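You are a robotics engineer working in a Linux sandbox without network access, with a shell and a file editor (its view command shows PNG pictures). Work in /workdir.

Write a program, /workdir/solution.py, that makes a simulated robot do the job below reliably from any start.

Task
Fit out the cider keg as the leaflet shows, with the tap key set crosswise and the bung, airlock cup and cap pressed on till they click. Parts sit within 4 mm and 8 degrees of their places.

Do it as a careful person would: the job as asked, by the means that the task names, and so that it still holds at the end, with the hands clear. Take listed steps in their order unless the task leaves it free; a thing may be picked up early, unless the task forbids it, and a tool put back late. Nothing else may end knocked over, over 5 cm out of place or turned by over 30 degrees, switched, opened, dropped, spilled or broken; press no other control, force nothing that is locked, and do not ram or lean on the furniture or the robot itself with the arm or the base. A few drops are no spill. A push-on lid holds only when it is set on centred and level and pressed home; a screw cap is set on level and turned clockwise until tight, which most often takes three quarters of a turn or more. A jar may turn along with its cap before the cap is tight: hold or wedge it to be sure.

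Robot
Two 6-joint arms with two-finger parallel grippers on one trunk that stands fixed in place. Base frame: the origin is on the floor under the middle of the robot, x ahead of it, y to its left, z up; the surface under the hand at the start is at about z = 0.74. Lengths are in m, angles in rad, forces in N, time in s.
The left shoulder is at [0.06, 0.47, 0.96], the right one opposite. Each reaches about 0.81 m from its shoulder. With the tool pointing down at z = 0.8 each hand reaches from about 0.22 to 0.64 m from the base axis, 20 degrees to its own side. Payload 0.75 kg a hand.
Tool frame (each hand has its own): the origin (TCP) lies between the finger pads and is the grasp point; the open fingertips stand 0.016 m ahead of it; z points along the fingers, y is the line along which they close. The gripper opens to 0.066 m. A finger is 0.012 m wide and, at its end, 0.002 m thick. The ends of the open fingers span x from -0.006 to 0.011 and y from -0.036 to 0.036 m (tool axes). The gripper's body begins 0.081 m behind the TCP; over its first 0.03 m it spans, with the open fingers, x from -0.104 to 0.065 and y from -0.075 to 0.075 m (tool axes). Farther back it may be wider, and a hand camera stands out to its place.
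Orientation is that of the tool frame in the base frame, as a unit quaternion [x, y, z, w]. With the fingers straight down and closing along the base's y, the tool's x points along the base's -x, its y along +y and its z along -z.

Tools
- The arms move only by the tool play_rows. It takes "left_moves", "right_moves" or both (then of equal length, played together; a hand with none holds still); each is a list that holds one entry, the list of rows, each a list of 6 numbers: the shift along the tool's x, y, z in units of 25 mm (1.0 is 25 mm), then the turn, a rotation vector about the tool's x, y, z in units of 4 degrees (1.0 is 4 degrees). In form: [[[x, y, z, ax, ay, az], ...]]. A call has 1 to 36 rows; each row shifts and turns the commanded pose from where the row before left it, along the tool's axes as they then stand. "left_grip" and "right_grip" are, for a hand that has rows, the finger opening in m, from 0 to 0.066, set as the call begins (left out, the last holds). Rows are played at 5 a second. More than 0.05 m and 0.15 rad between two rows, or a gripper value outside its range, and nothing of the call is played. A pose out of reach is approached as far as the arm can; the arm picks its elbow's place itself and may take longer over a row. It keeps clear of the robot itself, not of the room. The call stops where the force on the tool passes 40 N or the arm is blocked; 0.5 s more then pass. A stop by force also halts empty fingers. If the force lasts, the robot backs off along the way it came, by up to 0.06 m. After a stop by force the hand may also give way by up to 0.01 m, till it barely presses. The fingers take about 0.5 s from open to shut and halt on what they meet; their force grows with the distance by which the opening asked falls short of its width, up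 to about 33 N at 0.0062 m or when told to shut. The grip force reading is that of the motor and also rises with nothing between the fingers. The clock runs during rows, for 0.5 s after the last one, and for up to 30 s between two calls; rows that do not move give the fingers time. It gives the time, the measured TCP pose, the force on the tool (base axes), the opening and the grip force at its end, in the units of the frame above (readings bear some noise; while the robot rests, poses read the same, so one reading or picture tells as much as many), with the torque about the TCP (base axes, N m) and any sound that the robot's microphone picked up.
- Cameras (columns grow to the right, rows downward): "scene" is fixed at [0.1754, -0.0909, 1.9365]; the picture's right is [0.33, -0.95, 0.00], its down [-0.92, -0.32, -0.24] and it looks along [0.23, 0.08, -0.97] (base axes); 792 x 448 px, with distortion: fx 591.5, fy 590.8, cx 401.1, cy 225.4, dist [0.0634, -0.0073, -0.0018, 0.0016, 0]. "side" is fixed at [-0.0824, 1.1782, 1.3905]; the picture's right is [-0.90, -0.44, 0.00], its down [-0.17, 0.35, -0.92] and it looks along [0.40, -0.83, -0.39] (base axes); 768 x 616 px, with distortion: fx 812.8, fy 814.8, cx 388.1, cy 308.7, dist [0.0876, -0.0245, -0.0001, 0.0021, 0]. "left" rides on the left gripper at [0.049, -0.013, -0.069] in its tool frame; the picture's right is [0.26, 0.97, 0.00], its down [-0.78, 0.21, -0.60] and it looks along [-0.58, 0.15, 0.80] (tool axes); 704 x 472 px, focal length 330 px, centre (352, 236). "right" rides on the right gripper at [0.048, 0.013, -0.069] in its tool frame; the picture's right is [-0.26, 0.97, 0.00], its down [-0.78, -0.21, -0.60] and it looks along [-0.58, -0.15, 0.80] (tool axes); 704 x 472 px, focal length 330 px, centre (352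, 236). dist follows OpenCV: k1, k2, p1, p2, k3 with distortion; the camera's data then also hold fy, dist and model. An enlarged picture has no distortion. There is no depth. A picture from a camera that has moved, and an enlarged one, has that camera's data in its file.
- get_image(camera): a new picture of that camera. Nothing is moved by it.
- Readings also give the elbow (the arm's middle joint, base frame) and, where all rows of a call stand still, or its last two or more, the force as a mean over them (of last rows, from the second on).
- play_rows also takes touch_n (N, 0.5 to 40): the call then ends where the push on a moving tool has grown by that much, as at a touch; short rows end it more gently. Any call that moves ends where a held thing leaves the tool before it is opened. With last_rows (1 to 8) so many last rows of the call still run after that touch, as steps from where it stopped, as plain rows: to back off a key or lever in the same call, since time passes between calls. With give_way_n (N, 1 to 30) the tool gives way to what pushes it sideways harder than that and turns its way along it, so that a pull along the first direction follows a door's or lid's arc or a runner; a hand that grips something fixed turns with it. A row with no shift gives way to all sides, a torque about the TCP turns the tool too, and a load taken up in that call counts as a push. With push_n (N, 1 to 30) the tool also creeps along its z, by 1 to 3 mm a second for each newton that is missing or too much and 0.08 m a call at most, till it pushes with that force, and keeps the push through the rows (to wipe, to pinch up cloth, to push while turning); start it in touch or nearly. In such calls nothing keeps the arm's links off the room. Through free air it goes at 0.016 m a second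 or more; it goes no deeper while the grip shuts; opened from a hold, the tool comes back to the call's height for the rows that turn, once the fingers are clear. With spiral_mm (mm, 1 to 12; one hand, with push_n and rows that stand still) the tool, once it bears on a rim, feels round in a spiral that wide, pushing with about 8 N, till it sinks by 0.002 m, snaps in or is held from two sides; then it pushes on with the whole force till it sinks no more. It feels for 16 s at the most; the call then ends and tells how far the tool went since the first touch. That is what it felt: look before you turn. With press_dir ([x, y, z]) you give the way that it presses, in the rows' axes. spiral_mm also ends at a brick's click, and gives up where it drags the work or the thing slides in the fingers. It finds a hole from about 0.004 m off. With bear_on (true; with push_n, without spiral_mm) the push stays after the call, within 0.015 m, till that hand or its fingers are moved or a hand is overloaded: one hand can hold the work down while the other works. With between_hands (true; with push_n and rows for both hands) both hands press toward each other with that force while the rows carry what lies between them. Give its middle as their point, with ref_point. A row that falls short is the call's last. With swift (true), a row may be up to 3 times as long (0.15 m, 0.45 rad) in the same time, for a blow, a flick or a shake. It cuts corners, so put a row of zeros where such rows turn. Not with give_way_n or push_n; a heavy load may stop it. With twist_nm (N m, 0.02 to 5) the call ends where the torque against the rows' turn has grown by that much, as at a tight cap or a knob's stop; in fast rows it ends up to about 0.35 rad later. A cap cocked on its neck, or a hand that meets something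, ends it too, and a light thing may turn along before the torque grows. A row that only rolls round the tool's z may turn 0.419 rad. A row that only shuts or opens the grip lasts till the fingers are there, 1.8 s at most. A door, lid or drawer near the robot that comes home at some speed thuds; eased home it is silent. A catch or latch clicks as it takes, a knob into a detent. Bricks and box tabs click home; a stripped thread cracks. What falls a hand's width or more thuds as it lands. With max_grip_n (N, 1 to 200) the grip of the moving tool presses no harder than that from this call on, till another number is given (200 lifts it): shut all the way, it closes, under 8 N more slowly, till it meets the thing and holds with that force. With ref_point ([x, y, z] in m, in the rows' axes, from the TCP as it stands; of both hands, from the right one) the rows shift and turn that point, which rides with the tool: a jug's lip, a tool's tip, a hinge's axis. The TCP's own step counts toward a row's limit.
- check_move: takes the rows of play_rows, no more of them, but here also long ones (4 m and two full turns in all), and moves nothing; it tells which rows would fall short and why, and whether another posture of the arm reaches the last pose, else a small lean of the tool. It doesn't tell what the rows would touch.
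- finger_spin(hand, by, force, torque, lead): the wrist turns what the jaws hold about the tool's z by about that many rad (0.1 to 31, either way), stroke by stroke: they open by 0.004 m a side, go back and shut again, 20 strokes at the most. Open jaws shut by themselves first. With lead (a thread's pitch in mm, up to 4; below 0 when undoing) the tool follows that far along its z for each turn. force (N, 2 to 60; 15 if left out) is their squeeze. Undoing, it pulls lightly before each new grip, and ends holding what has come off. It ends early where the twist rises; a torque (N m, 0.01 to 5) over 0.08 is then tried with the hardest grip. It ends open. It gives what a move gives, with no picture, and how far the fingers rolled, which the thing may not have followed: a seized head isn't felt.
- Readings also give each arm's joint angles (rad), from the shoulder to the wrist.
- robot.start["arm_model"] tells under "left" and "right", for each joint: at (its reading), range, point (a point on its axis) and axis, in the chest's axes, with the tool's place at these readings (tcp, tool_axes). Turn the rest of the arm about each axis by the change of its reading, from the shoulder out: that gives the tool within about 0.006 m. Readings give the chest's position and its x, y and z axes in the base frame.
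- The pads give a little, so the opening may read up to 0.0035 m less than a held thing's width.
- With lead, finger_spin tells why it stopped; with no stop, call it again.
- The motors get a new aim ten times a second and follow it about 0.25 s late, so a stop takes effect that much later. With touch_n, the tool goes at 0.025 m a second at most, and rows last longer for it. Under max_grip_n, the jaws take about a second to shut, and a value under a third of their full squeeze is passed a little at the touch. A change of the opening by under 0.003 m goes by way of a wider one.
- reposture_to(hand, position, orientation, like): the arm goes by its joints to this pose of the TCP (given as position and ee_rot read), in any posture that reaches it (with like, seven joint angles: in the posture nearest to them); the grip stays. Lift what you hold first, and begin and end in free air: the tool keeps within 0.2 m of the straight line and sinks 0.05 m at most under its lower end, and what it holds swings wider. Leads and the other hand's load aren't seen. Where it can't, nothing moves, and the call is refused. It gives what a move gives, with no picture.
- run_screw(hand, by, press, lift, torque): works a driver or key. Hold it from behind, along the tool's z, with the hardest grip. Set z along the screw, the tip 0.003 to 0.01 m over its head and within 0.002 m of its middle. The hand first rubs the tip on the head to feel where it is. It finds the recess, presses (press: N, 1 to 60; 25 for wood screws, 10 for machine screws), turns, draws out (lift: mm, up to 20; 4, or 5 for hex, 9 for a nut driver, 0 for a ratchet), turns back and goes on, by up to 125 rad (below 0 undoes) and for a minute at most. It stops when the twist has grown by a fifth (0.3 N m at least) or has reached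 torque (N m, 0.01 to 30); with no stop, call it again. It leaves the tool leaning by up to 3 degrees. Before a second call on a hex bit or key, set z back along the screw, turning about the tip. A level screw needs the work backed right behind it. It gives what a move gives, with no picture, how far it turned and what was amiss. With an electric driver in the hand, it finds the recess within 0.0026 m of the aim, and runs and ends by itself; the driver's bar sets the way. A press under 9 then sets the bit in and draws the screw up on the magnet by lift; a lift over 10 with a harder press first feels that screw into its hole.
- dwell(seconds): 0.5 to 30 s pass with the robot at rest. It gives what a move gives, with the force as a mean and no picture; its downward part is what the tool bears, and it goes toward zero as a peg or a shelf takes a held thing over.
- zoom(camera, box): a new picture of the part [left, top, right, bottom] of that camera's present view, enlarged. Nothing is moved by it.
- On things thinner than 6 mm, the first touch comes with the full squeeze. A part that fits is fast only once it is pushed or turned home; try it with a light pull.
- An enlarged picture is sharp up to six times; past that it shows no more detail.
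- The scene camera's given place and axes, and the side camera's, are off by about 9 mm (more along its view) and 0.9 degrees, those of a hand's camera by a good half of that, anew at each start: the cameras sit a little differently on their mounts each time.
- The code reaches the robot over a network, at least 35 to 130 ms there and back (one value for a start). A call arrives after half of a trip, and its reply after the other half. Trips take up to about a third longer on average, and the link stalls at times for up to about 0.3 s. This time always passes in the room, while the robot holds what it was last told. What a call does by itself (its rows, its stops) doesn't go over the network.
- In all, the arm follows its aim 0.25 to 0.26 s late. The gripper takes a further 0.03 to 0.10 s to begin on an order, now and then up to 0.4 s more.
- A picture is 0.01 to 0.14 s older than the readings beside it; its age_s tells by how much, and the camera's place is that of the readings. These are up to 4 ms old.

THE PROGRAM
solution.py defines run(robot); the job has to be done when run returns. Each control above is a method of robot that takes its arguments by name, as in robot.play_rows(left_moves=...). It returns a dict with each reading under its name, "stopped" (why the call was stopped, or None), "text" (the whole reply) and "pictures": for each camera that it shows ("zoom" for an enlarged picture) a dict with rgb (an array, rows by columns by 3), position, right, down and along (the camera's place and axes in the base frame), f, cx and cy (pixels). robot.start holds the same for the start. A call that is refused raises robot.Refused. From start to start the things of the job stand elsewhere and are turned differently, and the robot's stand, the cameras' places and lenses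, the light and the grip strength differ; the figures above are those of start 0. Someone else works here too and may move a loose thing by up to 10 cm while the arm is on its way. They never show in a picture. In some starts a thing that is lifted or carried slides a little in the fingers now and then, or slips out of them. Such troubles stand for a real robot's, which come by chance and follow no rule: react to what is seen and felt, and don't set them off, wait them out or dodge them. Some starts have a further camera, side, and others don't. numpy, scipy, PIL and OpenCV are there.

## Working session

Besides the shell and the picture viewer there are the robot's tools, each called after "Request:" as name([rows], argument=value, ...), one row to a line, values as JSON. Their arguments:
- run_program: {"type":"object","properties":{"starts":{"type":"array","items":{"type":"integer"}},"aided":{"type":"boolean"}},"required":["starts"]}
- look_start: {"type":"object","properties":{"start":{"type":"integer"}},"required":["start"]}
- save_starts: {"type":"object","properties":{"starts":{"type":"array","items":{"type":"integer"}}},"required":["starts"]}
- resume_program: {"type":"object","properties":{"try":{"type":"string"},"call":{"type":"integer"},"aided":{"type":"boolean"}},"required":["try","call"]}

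Start 0 reads:
time: 0.0
left_position: [0.3072, 0.2844, 1.12]
left_ee_rot: [0.001, 1.0, 0.004, -0.004]
left_contact_force: [-0.3, 0.4, 0.5]
left_moment: [-0.02, -0.05, 0.0]
left_finger_gap: 0.0659
left_grasp_force: 0.3
left_joint angles: [0.644, -0.143, 0.0, 1.532, 0.0, 1.763, 0.642]
left_elbow: [0.0729, 0.4602, 1.265]
right_position: [0.3486, -0.0638, 1.0341]
right_ee_rot: [-0.001, 1.0, -0.006, -0.004]
right_contact_force: [0.4, -0.1, 0.5]
right_moment: [0.0, -0.01, -0.01]
right_finger_gap: 0.0659
right_grasp_force: 0.0
right_joint angles: [0.953, 0.538, 0.0, 0.876, 0.0, 1.742, 0.949]
right_elbow: [0.1789, -0.3029, 1.187]
chest position: [-0.0, 0.0003, 0.9599]
chest axes: [[1.0, 0.0, 0.0], [0.0, 1.0, 0.0], [0.0, 0.0, 1.0]]
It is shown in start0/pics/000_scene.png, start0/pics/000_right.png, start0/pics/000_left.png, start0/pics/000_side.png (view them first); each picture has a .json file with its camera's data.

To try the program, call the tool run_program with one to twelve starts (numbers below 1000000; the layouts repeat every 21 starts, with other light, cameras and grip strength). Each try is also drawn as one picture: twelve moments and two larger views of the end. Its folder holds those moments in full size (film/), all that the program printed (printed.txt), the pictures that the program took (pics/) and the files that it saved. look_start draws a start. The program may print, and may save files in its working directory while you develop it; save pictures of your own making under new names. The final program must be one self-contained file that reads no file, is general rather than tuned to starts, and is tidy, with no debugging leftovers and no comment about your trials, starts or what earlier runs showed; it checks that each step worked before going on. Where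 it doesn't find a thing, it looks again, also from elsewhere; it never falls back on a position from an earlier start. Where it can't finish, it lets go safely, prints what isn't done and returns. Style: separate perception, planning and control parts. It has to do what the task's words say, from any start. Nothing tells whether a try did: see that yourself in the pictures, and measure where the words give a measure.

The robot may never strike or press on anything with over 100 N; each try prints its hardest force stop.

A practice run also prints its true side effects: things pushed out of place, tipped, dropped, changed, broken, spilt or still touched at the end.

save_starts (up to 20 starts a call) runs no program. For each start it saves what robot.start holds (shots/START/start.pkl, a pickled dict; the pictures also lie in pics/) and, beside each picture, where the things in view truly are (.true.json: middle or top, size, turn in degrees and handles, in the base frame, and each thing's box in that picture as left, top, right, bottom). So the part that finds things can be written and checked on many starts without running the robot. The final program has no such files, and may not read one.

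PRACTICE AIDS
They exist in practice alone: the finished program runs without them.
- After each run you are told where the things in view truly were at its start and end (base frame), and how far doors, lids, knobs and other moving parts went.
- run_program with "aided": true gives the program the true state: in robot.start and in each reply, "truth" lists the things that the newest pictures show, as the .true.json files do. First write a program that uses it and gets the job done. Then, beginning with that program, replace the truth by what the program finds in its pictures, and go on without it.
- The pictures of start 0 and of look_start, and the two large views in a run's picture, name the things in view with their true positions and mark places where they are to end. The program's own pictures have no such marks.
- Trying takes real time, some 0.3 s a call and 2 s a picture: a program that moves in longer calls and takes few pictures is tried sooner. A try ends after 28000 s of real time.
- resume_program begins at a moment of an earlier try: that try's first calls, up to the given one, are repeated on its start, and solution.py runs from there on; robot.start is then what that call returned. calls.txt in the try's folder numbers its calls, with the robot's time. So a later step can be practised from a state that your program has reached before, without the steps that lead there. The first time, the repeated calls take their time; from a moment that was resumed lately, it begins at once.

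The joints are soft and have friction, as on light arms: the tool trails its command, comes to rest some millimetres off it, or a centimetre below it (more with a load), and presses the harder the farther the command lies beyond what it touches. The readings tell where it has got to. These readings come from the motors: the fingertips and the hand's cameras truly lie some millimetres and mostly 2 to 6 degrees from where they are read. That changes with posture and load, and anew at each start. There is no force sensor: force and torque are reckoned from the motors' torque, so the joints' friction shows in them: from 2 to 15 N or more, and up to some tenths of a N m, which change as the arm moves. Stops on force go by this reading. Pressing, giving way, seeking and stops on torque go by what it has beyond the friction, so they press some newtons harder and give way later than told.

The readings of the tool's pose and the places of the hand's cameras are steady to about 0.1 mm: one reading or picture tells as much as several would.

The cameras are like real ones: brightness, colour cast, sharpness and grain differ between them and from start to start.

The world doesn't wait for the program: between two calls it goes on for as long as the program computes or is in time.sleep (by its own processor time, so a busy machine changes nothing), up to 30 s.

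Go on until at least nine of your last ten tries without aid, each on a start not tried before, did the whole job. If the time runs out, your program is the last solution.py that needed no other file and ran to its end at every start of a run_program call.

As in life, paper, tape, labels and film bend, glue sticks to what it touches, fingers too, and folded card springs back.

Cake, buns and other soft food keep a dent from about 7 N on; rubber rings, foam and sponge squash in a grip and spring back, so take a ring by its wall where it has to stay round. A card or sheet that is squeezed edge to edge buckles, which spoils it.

```bash
cd /workdir && ls -laR . | head -50 && cat start0/pics/*.json; nproc; free -g; python3 -c "import cv2, numpy, scipy; print(cv2.__version__, numpy.__version__, scipy.__version__)"
```

```text
.:
total 16
drwxr-xr-x  4 agent agent 4096 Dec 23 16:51 .
drwxr-xr-x 22 root  root  4096 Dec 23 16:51 ..
drwxr-xr-x  2 agent agent 4096 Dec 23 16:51 pics
drwxr-xr-x  3 agent agent 4096 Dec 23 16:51 start0

./pics:
total 8
drwxr-xr-x 2 agent agent 4096 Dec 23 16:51 .
drwxr-xr-x 4 agent agent 4096 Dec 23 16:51 ..

./start0:
total 12
drwxr-xr-x 3 agent agent 4096 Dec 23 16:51 .
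drwxr-xr-x 4 agent agent 4096 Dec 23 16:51 ..
drwxr-xr-x 2 agent agent 4096 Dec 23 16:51 pics

./start0/pics:
total 1888
drwxr-xr-x 2 agent agent   4096 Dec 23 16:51 .
drwxr-xr-x 3 agent agent   4096 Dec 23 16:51 ..
-rw-r--r-- 1 agent agent    198 Jan  1  1970 000_left.json
-rw-r--r-- 1 agent agent 412022 Jan  1  1970 000_left.png
-rw-r--r-- 1 agent agent    197 Jan  1  1970 000_right.json
-rw-r--r-- 1 agent agent 375583 Jan  1  1970 000_right.png
-rw-r--r-- 1 agent agent    276 Jan  1  1970 000_scene.json
-rw-r--r-- 1 agent agent 560806 Jan  1  1970 000_scene.png
-rw-r--r-- 1 agent agent    275 Jan  1  1970 000_side.json
-rw-r--r-- 1 agent agent 554167 Jan  1  1970 000_side.png
{"position": [0.2578, 0.2714, 1.1888], "right": [-0.2537, 0.9672, 0.0087], "down": [0.7813, 0.1996, 0.5914], "along": [0.5702, 0.1568, -0.8064], "f": 330.3, "cx": 352.0, "cy": 236.0, "age_s": 0.021}{"position": [0.3012, -0.0502, 1.1036], "right": [0.2547, 0.9669, -0.0127], "down": [0.7811, -0.198, 0.592], "along": [0.57, -0.1607, -0.8057], "f": 330.3, "cx": 352.0, "cy": 236.0, "age_s": 0.037}{"position": [0.1754, -0.0909, 1.9365], "right": [0.3252, -0.9457, 0.0], "down": [-0.9183, -0.3158, -0.2389], "along": [0.2259, 0.0777, -0.971], "f": 591.5, "cx": 401.1, "cy": 225.4, "fy": 590.8, "dist": [0.0634, -0.0073, -0.0018, 0.0016, 0], "model": "radial", "age_s": 0.06}{"position": [-0.0824, 1.1782, 1.3905], "right": [-0.899, -0.438, 0.0], "down": [-0.172, 0.353, -0.9197], "along": [0.4029, -0.8268, -0.3926], "f": 812.8, "cx": 388.1, "cy": 308.7, "fy": 814.8, "dist": [0.0876, -0.0245, -0.0001, 0.0021, 0], "model": "radial", "age_s": 0.086}2
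               total        used        free      shared  buff/cache   available
Mem:               3           0           3           0           0           3
Swap:              0           0           0
4.12.0 2.3.5 1.16.1
```

View /workdir/start0/pics/000_scene.png

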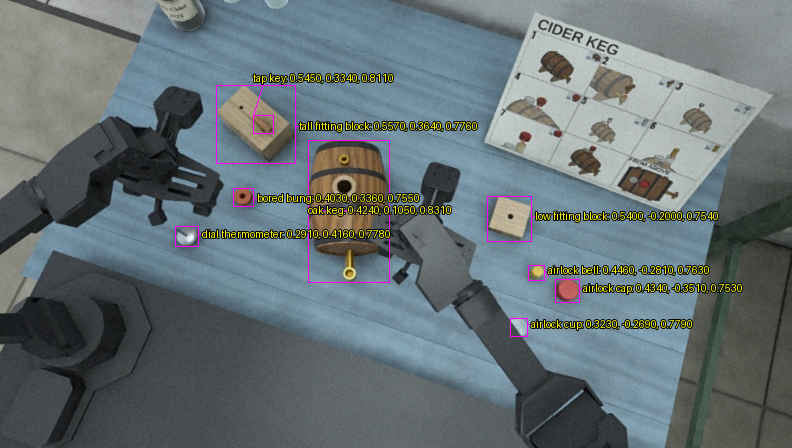

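View /workdir/start0/pics/000_right.png

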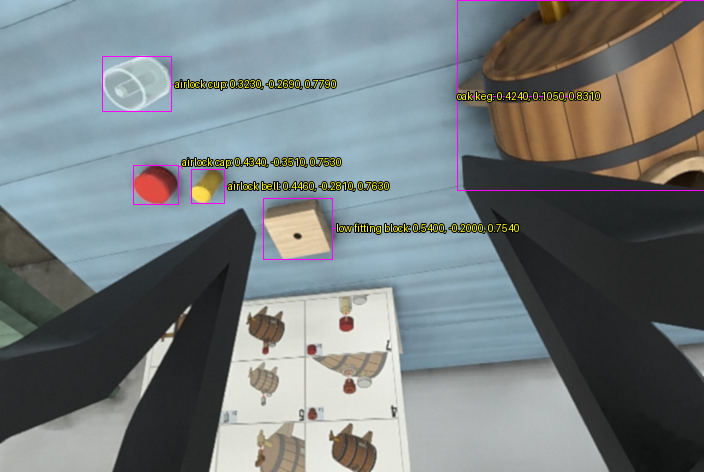

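View /workdir/start0/pics/000_left.png

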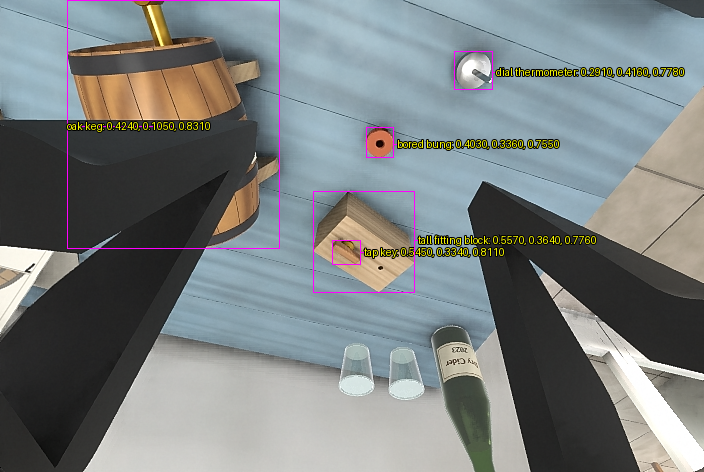

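View /workdir/start0/pics/000_side.png

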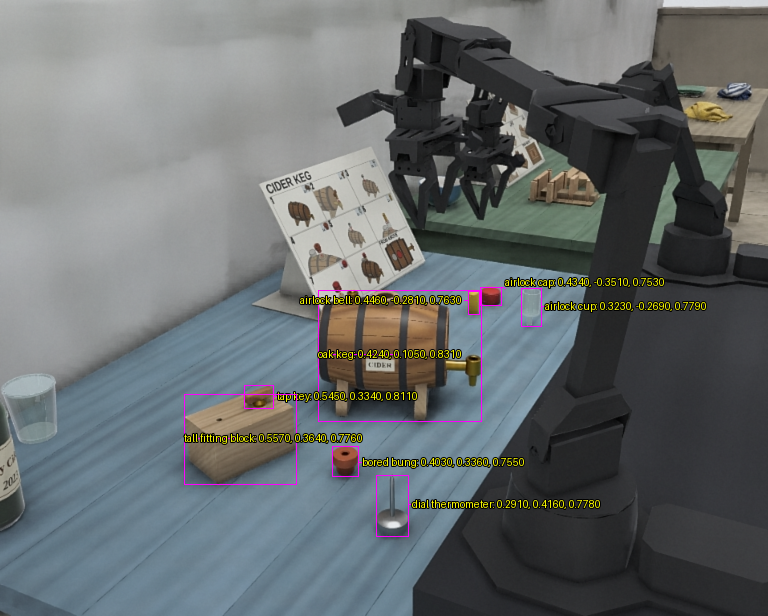

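```bash
cd /workdir && cat > solution.py <<'EOF'
import numpy as np, pickle
from PIL import Image
def run(robot):
    s = robot.start
    print({k:(v if k!='pictures' else list(v)) for k,v in s.items()})
    print(dir(robot))
    def z(cam, box, name):
        r = robot.zoom(camera=cam, box=box)
        p = r['pictures']['zoom']
        print(name, p['rgb'].shape, {k:v for k,v in p.items() if k!='rgb'}, r['text'])
        Image.fromarray(p['rgb']).save(name+'.png')
    z('scene',[480,5,780,220],'leaf')
    z('scene',[505,20,625,110],'leaf1')
    z('scene',[580,45,700,135],'leaf2')
    z('scene',[650,70,770,160],'leaf3')
    z('scene',[485,80,605,170],'leaf4')
    z('scene',[560,100,680,190],'leaf5')
    z('scene',[610,125,730,215],'leaf6')
    z('scene',[290,135,420,290],'keg')
    z('side',[300,280,500,430],'kegside')
    z('side',[170,370,420,550],'parts1')
    z('side',[450,270,560,340],'parts2')
    z('right',[90,40,340,270],'parts3')
    z('left',[300,40,520,300],'parts4')
EOF
```

```text
(no output)
```

Request:
run_program(starts=[0], aided=true)

```text
start 0: the program ran to its end; ended at 4 s after 13 calls; force stops 0; side effects: none; picture: runs/001_start0/film.png
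truly, at the start (base frame, m): oak keg middle [0.424, 0.105, 0.831], turned -160.0 degrees; tap key middle [0.545, 0.334, 0.811], turned -112.0 degrees; dial thermometer middle [0.291, 0.416, 0.778], turned -178.0 degrees; airlock bell middle [0.446, -0.281, 0.763], turned 42.0 degrees; bored bung middle [0.403, 0.336, 0.755], turned -109.0 degrees; airlock cup middle [0.323, -0.269, 0.779], turned -42.0 degrees; airlock cap middle [0.434, -0.351, 0.753], turned -129.0 degrees; low fitting block middle [0.54, -0.2, 0.754], turned -90.0 degrees; tall fitting block middle [0.557, 0.364, 0.776], turned -112.0 degrees
truly, at the end (base frame, m): oak keg middle [0.424, 0.105, 0.831], turned -160.0 degrees; tap key middle [0.545, 0.334, 0.811], turned -112.0 degrees; dial thermometer middle [0.291, 0.416, 0.778], turned -178.0 degrees; airlock bell middle [0.446, -0.281, 0.763], turned 42.0 degrees; bored bung middle [0.403, 0.336, 0.755], turned -109.0 degrees; airlock cup middle [0.323, -0.269, 0.779], turned -42.0 degrees; airlock cap middle [0.434, -0.351, 0.753], turned -129.0 degrees; low fitting block middle [0.54, -0.2, 0.754], turned -90.0 degrees; tall fitting block middle [0.557, 0.364, 0.776], turned -112.0 degrees
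, 'cy': 720.4, 'age_s': 0.105} 4.98 times; it has an f, cx and cy of its own
leaf5 (447, 792, 3) {'position': array([ 0.1754, -0.0909,  1.9365]), 'right': array([ 0.3252, -0.9457,  0.    ]), 'down': array([-0.9183, -0.3158, -0.2389]), 'along': array([ 0.2259,  0.0777, -0.971 ]), 'f': 2950.2, 'cx': -681.1, 'cy': 620.1, 'age_s': 0.061} 4.99 times; it has an f, cx and cy of its own
leaf6 (447, 792, 3) {'position': array([ 0.1754, -0.0909,  1.9365]), 'right': array([ 0.3252, -0.9457,  0.    ]), 'down': array([-0.9183, -0.3158, -0.2389]), 'along': array([ 0.2259,  0.0777, -0.971 ]), 'f': 2960.8, 'cx': -927.2, 'cy': 496.7, 'age_s': 0.094} 5.01 times; it has an f, cx and cy of its own
keg (447, 792, 3) {'position': array([ 0.1754, -0.0909,  1.9365]), 'right': array([ 0.3252, -0.9457,  0.    ]), 'down': array([-0.9183, -0.3158, -0.2389]), 'along': array([ 0.2259,  0.0777, -0.971 ]), 'f': 1706.5, 'cx': 528.7, 'cy': 260.3, 'age_s': 0.071} 2.89 times; it has an f, cx and cy of its own
kegside (614, 768, 3) {'position': array([-0.0824,  1.1782,  1.3905]), 'right': array([-0.899, -0.438,  0.   ]), 'down': array([-0.172 ,  0.353 , -0.9197]), 'along': array([ 0.4029, -0.8268, -0.3926]), 'f': 3126.4, 'cx': 338.6, 'cy': 129.9, 'age_s': 0.073} 3.85 times; it has an f, cx and cy of its own
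parts1 (614, 768, 3) {'position': array([-0.0824,  1.1782,  1.3905]), 'right': array([-0.899, -0.438,  0.   ]), 'down': array([-0.172 ,  0.353 , -0.9197]), 'along': array([ 0.4029, -0.8268, -0.3926]), 'f': 2507.6, 'cx': 669.5, 'cy': -155.2, 'age_s': 0.073} 3.09 times; it has an f, cx and cy of its own
parts2 (614, 768, 3) {'position': array([-0.0824,  1.1782,  1.3905]), 'right': array([-0.899, -0.438,  0.   ]), 'down': array([-0.172 ,  0.353 , -0.9197]), 'along': array([ 0.4029, -0.8268, -0.3926]), 'f': 5716.1, 'cx': -435.1, 'cy': 333.0, 'age_s': 0.072} 7.03 times; it has an f, cx and cy of its own
parts3 (472, 704, 3) {'position': array([ 0.301 , -0.05  ,  1.1039]), 'right': array([ 0.2543,  0.9671, -0.011 ]), 'down': array([ 0.7826, -0.1991,  0.5898]), 'along': array([ 0.5681, -0.1587, -0.8075]), 'f': 677.9, 'cx': 633.1, 'cy': 402.2, 'age_s': 0.043} 2.05 times; it has an f, cx and cy of its own
parts4 (472, 704, 3) {'position': array([0.2577, 0.2713, 1.1893]), 'right': array([-0.2534,  0.9673,  0.0091]), 'down': array([0.7814, 0.1991, 0.5914]), 'along': array([ 0.5703,  0.157 , -0.8063]), 'f': 599.7, 'cx': 246.7, 'cy': 355.8, 'age_s': 0.037} 1.82 times; it has an f, cx and cy of its own
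```

Request:
save_starts(starts=[0,1,2,3,4,5,6,7,8,9,10,11,12,13,14,15,16,17,18,19])

```text
shots/0: start.pkl, pics/000_scene.true.json, pics/000_right.true.json, pics/000_left.true.json, pics/000_side.true.json
shots/1: start.pkl, pics/000_scene.true.json, pics/000_right.true.json, pics/000_left.true.json, pics/000_side.true.json
shots/2: start.pkl, pics/000_scene.true.json, pics/000_right.true.json, pics/000_left.true.json, pics/000_side.true.json
shots/3: start.pkl, pics/000_scene.true.json, pics/000_right.true.json, pics/000_left.true.json, pics/000_side.true.json
shots/4: start.pkl, pics/000_scene.true.json, pics/000_right.true.json, pics/000_left.true.json, pics/000_side.true.json
shots/5: start.pkl, pics/000_scene.true.json, pics/000_right.true.json, pics/000_left.true.json, pics/000_side.true.json
shots/6: start.pkl, pics/000_scene.true.json, pics/000_right.true.json, pics/000_left.true.json, pics/000_side.true.json
shots/7: start.pkl, pics/000_scene.true.json, pics/000_right.true.json, pics/000_left.true.json, pics/000_side.true.json
shots/8: start.pkl, pics/000_scene.true.json, pics/000_right.true.json, pics/000_left.true.json, pics/000_side.true.json
shots/9: start.pkl, pics/000_scene.true.json, pics/000_right.true.json, pics/000_left.true.json, pics/000_side.true.json
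shots/10: start.pkl, pics/000_scene.true.json, pics/000_right.true.json, pics/000_left.true.json, pics/000_side.true.json
shots/11: start.pkl, pics/000_scene.true.json, pics/000_right.true.json, pics/000_left.true.json, pics/000_side.true.json
shots/12: start.pkl, pics/000_scene.true.json, pics/000_right.true.json, pics/000_left.true.json, pics/000_side.true.json
shots/13: start.pkl, pics/000_scene.true.json, pics/000_right.true.json, pics/000_left.true.json, pics/000_side.true.json
shots/14: start.pkl, pics/000_scene.true.json, pics/000_right.true.json, pics/000_left.true.json, pics/000_side.true.json
shots/15: start.pkl, pics/000_scene.true.json, pics/000_right.true.json, pics/000_left.true.json, pics/000_side.true.json
shots/16: start.pkl, pics/000_scene.true.json, pics/000_right.true.json, pics/000_left.true.json, pics/000_side.true.json
shots/17: start.pkl, pics/000_scene.true.json, pics/000_right.true.json, pics/000_left.true.json, pics/000_side.true.json
shots/18: start.pkl, pics/000_scene.true.json, pics/000_right.true.json, pics/000_left.true.json, pics/000_side.true.json
shots/19: start.pkl, pics/000_scene.true.json, pics/000_right.true.json, pics/000_left.true.json, pics/000_side.true.json
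```

```bash
cd /workdir && ls -R runs | head -80; head -c 9000 runs/001_start0/printed.txt; cat shots/0/pics/000_scene.true.json; cat runs/001_start0/calls.txt
```

```text
runs:
001_start0

runs/001_start0:
calls.txt
film
film.png
keg.png
kegside.png
leaf.png
leaf1.png
leaf2.png
leaf3.png
leaf4.png
leaf5.png
leaf6.png
parts1.png
parts2.png
parts3.png
parts4.png
pics
printed.txt
solution.py

runs/001_start0/film:
00_0s.png
01_0s.png
02_0s.png
03_0s.png
04_0s.png
05_0s.png
06_4s.png
07_4s.png
08_4s.png
09_4s.png
10_4s.png
11_4s.png

runs/001_start0/pics:
000_left.json
000_left.png
000_right.json
000_right.png
000_scene.json
000_scene.png
000_side.json
000_side.png
001_zoom.json
001_zoom.png
002_zoom.json
002_zoom.png
003_zoom.json
003_zoom.png
004_zoom.json
004_zoom.png
005_zoom.json
005_zoom.png
006_zoom.json
006_zoom.png
007_zoom.json
007_zoom.png
008_zoom.json
008_zoom.png
009_zoom.json
009_zoom.png
010_zoom.json
010_zoom.png
011_zoom.json
011_zoom.png
012_zoom.json
012_zoom.png
013_zoom.json
013_zoom.png
{'stopped': None, 'text': 'time: 0.0\nleft_position: [0.3072, 0.2844, 1.12]\nleft_ee_rot: [0.001, 1.0, 0.004, -0.004]\nleft_contact_force: [-0.3, 0.4, 0.5]\nleft_moment: [-0.02, -0.05, 0.0]\nleft_finger_gap: 0.0659\nleft_grasp_force: 0.3\nleft_joint angles: [0.644, -0.143, 0.0, 1.532, 0.0, 1.763, 0.642]\nleft_elbow: [0.0729, 0.4602, 1.265]\nright_position: [0.3486, -0.0638, 1.0341]\nright_ee_rot: [-0.001, 1.0, -0.006, -0.004]\nright_contact_force: [0.4, -0.1, 0.5]\nright_moment: [0.0, -0.01, -0.01]\nright_finger_gap: 0.0659\nright_grasp_force: 0.0\nright_joint angles: [0.953, 0.538, 0.0, 0.876, 0.0, 1.742, 0.949]\nright_elbow: [0.1789, -0.3029, 1.187]\nchest position: [-0.0, 0.0003, 0.9599]\nchest axes: [[1.0, 0.0, 0.0], [0.0, 1.0, 0.0], [0.0, 0.0, 1.0]]', 'time': 0.0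, 'left_position': [0.3072, 0.2844, 1.12], 'left_ee_rot': [0.001, 1.0, 0.004, -0.004], 'left_contact_force': [-0.3, 0.4, 0.5], 'left_moment': [-0.02, -0.05, 0.0], 'left_finger_gap': 0.0659, 'left_grasp_force': 0.3, 'left_joint angles': [0.644, -0.143, 0.0, 1.532, 0.0, 1.763, 0.642], 'left_elbow': [0.0729, 0.4602, 1.265], 'right_position': [0.3486, -0.0638, 1.0341], 'right_ee_rot': [-0.001, 1.0, -0.006, -0.004], 'right_contact_force': [0.4, -0.1, 0.5], 'right_moment': [0.0, -0.01, -0.01], 'right_finger_gap': 0.0659, 'right_grasp_force': 0.0, 'right_joint angles': [0.953, 0.538, 0.0, 0.876, 0.0, 1.742, 0.949], 'right_elbow': [0.1789, -0.3029, 1.187], 'chest position': [-0.0, 0.0003, 0.9599], 'chest axes': [[1.0, 0.0, 0.0], [0.0, 1.0, 0.0], [0.0, 0.0, 1.0]], 'truth': [{'name': 'oak keg', 'centre': [0.424, 0.105, 0.831], 'size': [0.255, 0.156, 0.183], 'yaw': -160.0, 'tilt': 0, 'foot_top_z': [0.74, 0.923]}, {'name': 'tap key', 'centre': [0.545, 0.334, 0.811], 'size': [0.044, 0.021, 0.046], 'yaw': -112.0, 'tilt': 0, 'foot_top_z': [0.788, 0.834]}, {'name': 'dial thermometer', 'centre': [0.291, 0.416, 0.778], 'size': [0.04, 0.04, 0.076], 'yaw': -178.0, 'tilt': 180, 'foot_top_z': [0.74, 0.816]}, {'name': 'airlock bell', 'centre': [0.446, -0.281, 0.763], 'size': [0.022, 0.022, 0.045], 'yaw': 42.0, 'tilt': 0, 'foot_top_z': [0.74, 0.785]}, {'name': 'bored bung', 'centre': [0.403, 0.336, 0.755], 'size': [0.036, 0.036, 0.03], 'yaw': -109.0, 'tilt': 0, 'foot_top_z': [0.74, 0.77]}, {'name': 'airlock cup', 'centre': [0.323, -0.269, 0.779], 'size': [0.036, 0.036, 0.079], 'yaw': -42.0, 'tilt': 0, 'foot_top_z': [0.74, 0.819]}, {'name': 'airlock cap', 'centre': [0.434, -0.351, 0.753], 'size': [0.042, 0.042, 0.027], 'yaw': -129.0, 'tilt': 0, 'foot_top_z': [0.74, 0.767]}, {'name': 'low fitting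 block', 'centre': [0.54, -0.2, 0.754], 'size': [0.07, 0.07, 0.028], 'yaw': -90.0, 'tilt': 0, 'foot_top_z': [0.74, 0.768]}, {'name': 'tall fitting block', 'centre': [0.557, 0.364, 0.776], 'size': [0.13, 0.08, 0.072], 'yaw': -112.0, 'tilt': 0, 'foot_top_z': [0.74, 0.812]}], 'pictures': ['scene', 'right', 'left', 'side'], 'arm_model': {'left': {'at': [0.64403, -0.14294, 0.0, 1.53205, 0.00017, 1.76331, 0.64193], 'range': [[-3.05433, 3.05433], [-1.81514, 1.22173], [0.0, 0.0], [0.03491, 3.10669], [-3.05433, 3.05433], [-1.8326, 2.19911], [-3.05433, 3.05433]], 'point': [[0.06, 0.47, -0.048], [0.06, 0.47, 0.0], [0.06, 0.47, 0.0], [0.0729, 0.4603, 0.3054], [0.2302, 0.3422, 0.3416], [0.3089, 0.2831, 0.3596], [0.308, 0.2838, 0.2549]], 'axis': [[0.0, 0.0, -1.0], [0.6005, 0.7997, 0.0], [0.0, 0.0, 0.0], [0.6005, 0.7997, 0.0], [-0.7865, 0.5906, -0.1807], [0.6005, 0.7996, -0.0002], [0.0088, -0.0063, 0.9999]], 'slides': [False, False, False, False, False, False, False], 'tcp': [0.3072, 0.2844, 0.1599], 'tool_axes': [[-1.0, 0.0014, 0.008], [0.0014, 1.0, 0.0063], [-0.008, 0.0063, -0.9999]]}, 'right': {'at': [0.95312, 0.53774, 0.0, 0.87685, 0.00087, 1.74149, 0.95016], 'range': [[-3.05433, 3.05433], [-1.81514, 1.22173], [0.0, 0.0], [0.03491, 3.10669], [-3.05433, 3.05433], [-1.8326, 2.19911], [-3.05433, 3.05433]], 'point': [[0.06, -0.47, -0.0481], [0.06, -0.47, 0.0], [0.06, -0.47, 0.0], [0.1786, -0.303, 0.2272], [0.293, -0.142, 0.2583], [0.3502, -0.0615, 0.2738], [0.3493, -0.0626, 0.1691]], 'axis': [[0.0, 0.0, 1.0], [-0.8152, 0.5792, 0.0], [0.0, 0.0, 0.0], [-0.8152, 0.5792, 0.0], [0.5721, 0.8053, 0.1556], [-0.8153, 0.579, 0.0008], [-0.0091, -0.0114, -0.9999]], 'slides': [False, False, False, False, False, False, False], 'tcp': [0.3485, -0.0637, 0.0741], 'tool_axes': [[-1.0, -0.0023, 0.0083],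 [-0.0024, 0.9999, -0.0114], [-0.0083, -0.0114, -0.9999]]}}}
['Refused', '__class__', '__delattr__', '__dict__', '__dir__', '__doc__', '__eq__', '__firstlineno__', '__format__', '__ge__', '__getattr__', '__getattribute__', '__getstate__', '__gt__', '__hash__', '__init__', '__init_subclass__', '__le__', '__lt__', '__module__', '__ne__', '__new__', '__reduce__', '__reduce_ex__', '__repr__', '__setattr__', '__sizeof__', '__static_attributes__', '__str__', '__subclasshook__', '__weakref__', '_answer', '_n', 'start']
leaf (447, 792, 3) {'position': array([ 0.1754, -0.0909,  1.9365]), 'right': array([ 0.3252, -0.9457,  0.    ]), 'down': array([-0.9183, -0.3158, -0.2389]), 'along': array([ 0.2259,  0.0777, -0.971 ]), 'f': 1240.5, 'cx': -39.9, 'cy': 457.2, 'age_s': 0.103} 2.10 times; it has an f, cx and cy of its own
leaf1 (447, 792, 3) {'position': array([ 0.1754, -0.0909,  1.9365]), 'right': array([ 0.3252, -0.9457,  0.    ]), 'down': array([-0.9183, -0.3158, -0.2389]), 'along': array([ 0.2259,  0.0777, -0.971 ]), 'f': 2958.1, 'cx': -412.9, 'cy': 1016.5, 'age_s': 0.059} 5.00 times; it has an f, cx and cy of its own
leaf2 (447, 792, 3) {'position': array([ 0.1754, -0.0909,  1.9365]), 'right': array([ 0.3252, -0.9457,  0.    ]), 'down': array([-0.9183, -0.3158, -0.2389]), 'along': array([ 0.2259,  0.0777, -0.971 ]), 'f': 2955.5, 'cx': -777.4, 'cy': 889.7, 'age_s': 0.056} 5.00 times; it has an f, cx and cy of its own
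leaf3 (447, 792, 3) {'position': array([ 0.1754, -0.0909,  1.9365]), 'right': array([ 0.3252, -0.9457,  0.    ]), 'down': array([-0.9183, -0.3158, -0.2389]), 'along': array([ 0.2259,  0.0777, -0.971 ]), 'f': 2963.5, 'cx': -1117.0, 'cy': 765.1, 'age_s': 0.109} 5.01 times; it has an f, cx and cy of its own
leaf4 (447, 792, 3) {'position': array([ 0.1754, -0.0909,  1.9365]), 'right': array([ 0.3252, -0.9457,  0.    ]), 'down': array([-0.9183, -0.3158, -0.2389]), 'along': array([ 0.2259,  0.0777, -0.971 ]), 'f': 2947.6, 'cx': -314.8, 'cy': 720.4, 'age_s': 0.105} 4.98 times; it has an f, cx and cy of its own
leaf5 (447, 792, 3) {'position': array([ 0.1754, -0.0909,  1.9365]), 'right': array([ 0.3252, -0.9457,  0.    ]), 'down': array([-0.9183, -0.3158, -0.2389]), 'along': array([ 0.2259,  0.0777, -0.971 ]), 'f': 2950.2, 'cx': -681.1, 'cy': 620.1, 'age_s': 0.061} 4.99 times; it has an f, cx and cy of its own
leaf6 (447, 792, 3) {'position': array([ 0.1754, -0.0909,  1.9365]), 'right': array([ 0.3252, -0.9457,  0.    ]), 'down': array([-0.9183, -0.3158, -0.2389]), 'along': array([ 0.2259,  0.0777, -0.971 ]), 'f': 2960.8, 'cx': -927.2, 'cy': 496.7, 'age_s': 0.094} 5.01 times; it has an f, cx and cy of its own
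keg (447, 792, 3) {'position': array([ 0.1754, -0.0909,  1.9365]), 'right': array([ 0.3252, -0.9457,  0.    ]), 'down': array([-0.9183, -0.3158, -0.2389]), 'along': array([ 0.2259,  0.0777, -0.971 ]), 'f': 1706.5, 'cx': 528.7, 'cy': 260.3, 'age_s': 0.071} 2.89 times; it has an f, cx and cy of its own
kegside (614, 768, 3) {'position': array([-0.0824,  1.1782,  1.3905]), 'right': array([-0.899, -0.438,  0.   ]), 'down': array([-0.172 ,  0.353 , -0.9197]), 'along': array([ 0.4029, -0.8268, -0.3926]), 'f': 3126.4, 'cx': 338.6, 'cy': 129.9, 'age_s': 0.073} 3.85 times; it has an f, cx and cy of its own
parts1 (614, 768, 3) {'position': array([-0.0824,  1.1782,  1.3905]), 'right': array([-0.899, -0.438,  0.   ]), 'down': array([-0.172 ,  0.353 , -0.9197]), 'along': array([ 0.4029, -0.8268, -0.3926]), 'f': 2507.6, 'cx': 669.5, 'cy': -155.2, 'age_s': 0.073} 3.09 times; it has an f, cx and cy of its own
parts2 (614, 768, 3) {'position': array([-0.0824,  1.1782,  1.3905]), 'right': array([-0.899, -0.438,  0.   ]), 'down': array([-0.172 ,  0.353 , -0.9197]), 'along': array([ 0.4029, -0.8268, -0.3926]), 'f': 5716.1, 'cx': -435.1, 'cy': 333.0, 'age_s': 0.072} 7.03 times; it has an f, cx and cy of its own
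parts3 (472, 704, 3) {'position': array([ 0.301 , -0.05  ,  1.1039]), 'right': array([ 0.2543,  0.9671, -0.011 ]), 'down': array([ 0.7826, -0.1991,  0.5898]), 'along': array([ 0.5681, -0.1587, -0.8075]), 'f': 677.9, 'cx': 633.1, 'cy': 402.2, 'age_s': 0.043} 2.05 times; it has an f, cx and cy of its own
parts4 (472, 704, 3) {'position': array([0.2577, 0.2713, 1.1893]), 'right': array([-0.2534,  0.9673,  0.0091]), 'down': array([0.7814, 0.1991, 0.5914]), 'along': array([ 0.5703,  0.157 , -0.8063]), 'f': 599.7, 'cx': 246.7, 'cy': 355.8, 'age_s': 0.037} 1.82 times; it has an f, cx and cy of its own
{"time_s": 0.0, "things": [{"name": "oak keg", "centre": [0.424, 0.105, 0.831], "size": [0.255, 0.156, 0.183], "yaw": -160.0, "tilt": 0, "foot_top_z": [0.74, 0.923], "box": [308, 140, 389, 282]}, {"name": "tap key", "centre": [0.545, 0.334, 0.811], "size": [0.044, 0.021, 0.046], "yaw": -112.0, "tilt": 0, "foot_top_z": [0.788, 0.834], "box": [253, 115, 273, 133]}, {"name": "dial thermometer", "centre": [0.291, 0.416, 0.778], "size": [0.04, 0.04, 0.076], "yaw": -178.0, "tilt": 180, "foot_top_z": [0.74, 0.816], "box": [175, 226, 198, 246]}, {"name": "airlock bell", "centre": [0.446, -0.281, 0.763], "size": [0.022, 0.022, 0.045], "yaw": 42.0, "tilt": 0, "foot_top_z": [0.74, 0.785], "box": [528, 265, 544, 280]}, {"name": "bored bung", "centre": [0.403, 0.336, 0.755], "size": [0.036, 0.036, 0.03], "yaw": -109.0, "tilt": 0, "foot_top_z": [0.74, 0.77], "box": [233, 188, 253, 206]}, {"name": "airlock cup", "centre": [0.323, -0.269, 0.779], "size": [0.036, 0.036, 0.079], "yaw": -42.0, "tilt": 0, "foot_top_z": [0.74, 0.819], "box": [510, 318, 527, 336]}, {"name": "airlock cap", "centre": [0.434, -0.351, 0.753], "size": [0.042, 0.042, 0.027], "yaw": -129.0, "tilt": 0, "foot_top_z": [0.74, 0.767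], "box": [555, 279, 579, 302]}, {"name": "low fitting block", "centre": [0.54, -0.2, 0.754], "size": [0.07, 0.07, 0.028], "yaw": -90.0, "tilt": 0, "foot_top_z": [0.74, 0.768], "box": [487, 196, 531, 241]}, {"name": "tall fitting block", "centre": [0.557, 0.364, 0.776], "size": [0.13, 0.08, 0.072], "yaw": -112.0, "tilt": 0, "foot_top_z": [0.74, 0.812], "box": [216, 85, 295, 163]}]}1 0.1 s zoom
2 0.4 s zoom
3 0.7 s zoom
4 1.1 s zoom
5 1.4 s zoom
6 1.7 s zoom
7 2.0 s zoom
8 2.3 s zoom
9 2.6 s zoom
10 3.0 s zoom
11 3.4 s zoom
12 3.8 s zoom
13 4.1 s zoom
```

View /workdir/runs/001_start0/leaf.png

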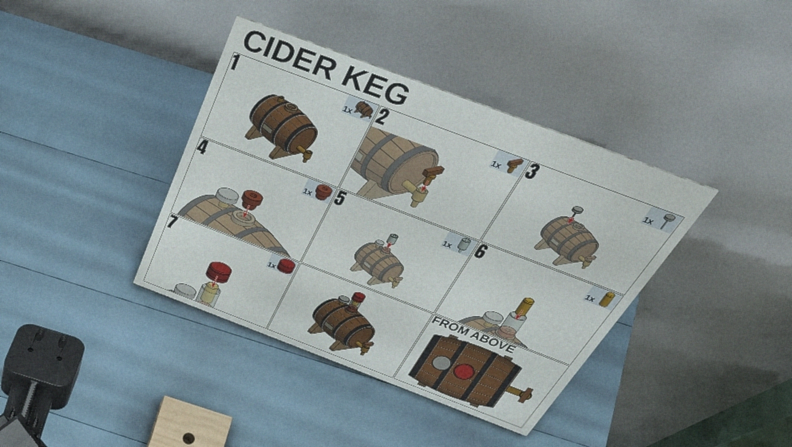

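```bash
cd /workdir/runs/001_start0 && python3 -c "
from PIL import Image
def sheet(names,out,cols=2):
    ims=[Image.open(n+'.png') for n in names]
    w=max(i.width for i in ims);h=max(i.height for i in ims)
    rows=(len(ims)+cols-1)//cols
    S=Image.new('RGB',(w*cols,h*rows))
    for k,i in enumerate(ims): S.paste(i,((k%cols)*w,(k//cols)*h))
    S.save(out)
sheet(['leaf1','leaf2','leaf3','leaf4','leaf5','leaf6'],'/tmp/a.png')
sheet(['keg','kegside','parts1','parts2','parts3','parts4'],'/tmp/b.png')
"
```

```text
(no output)
```

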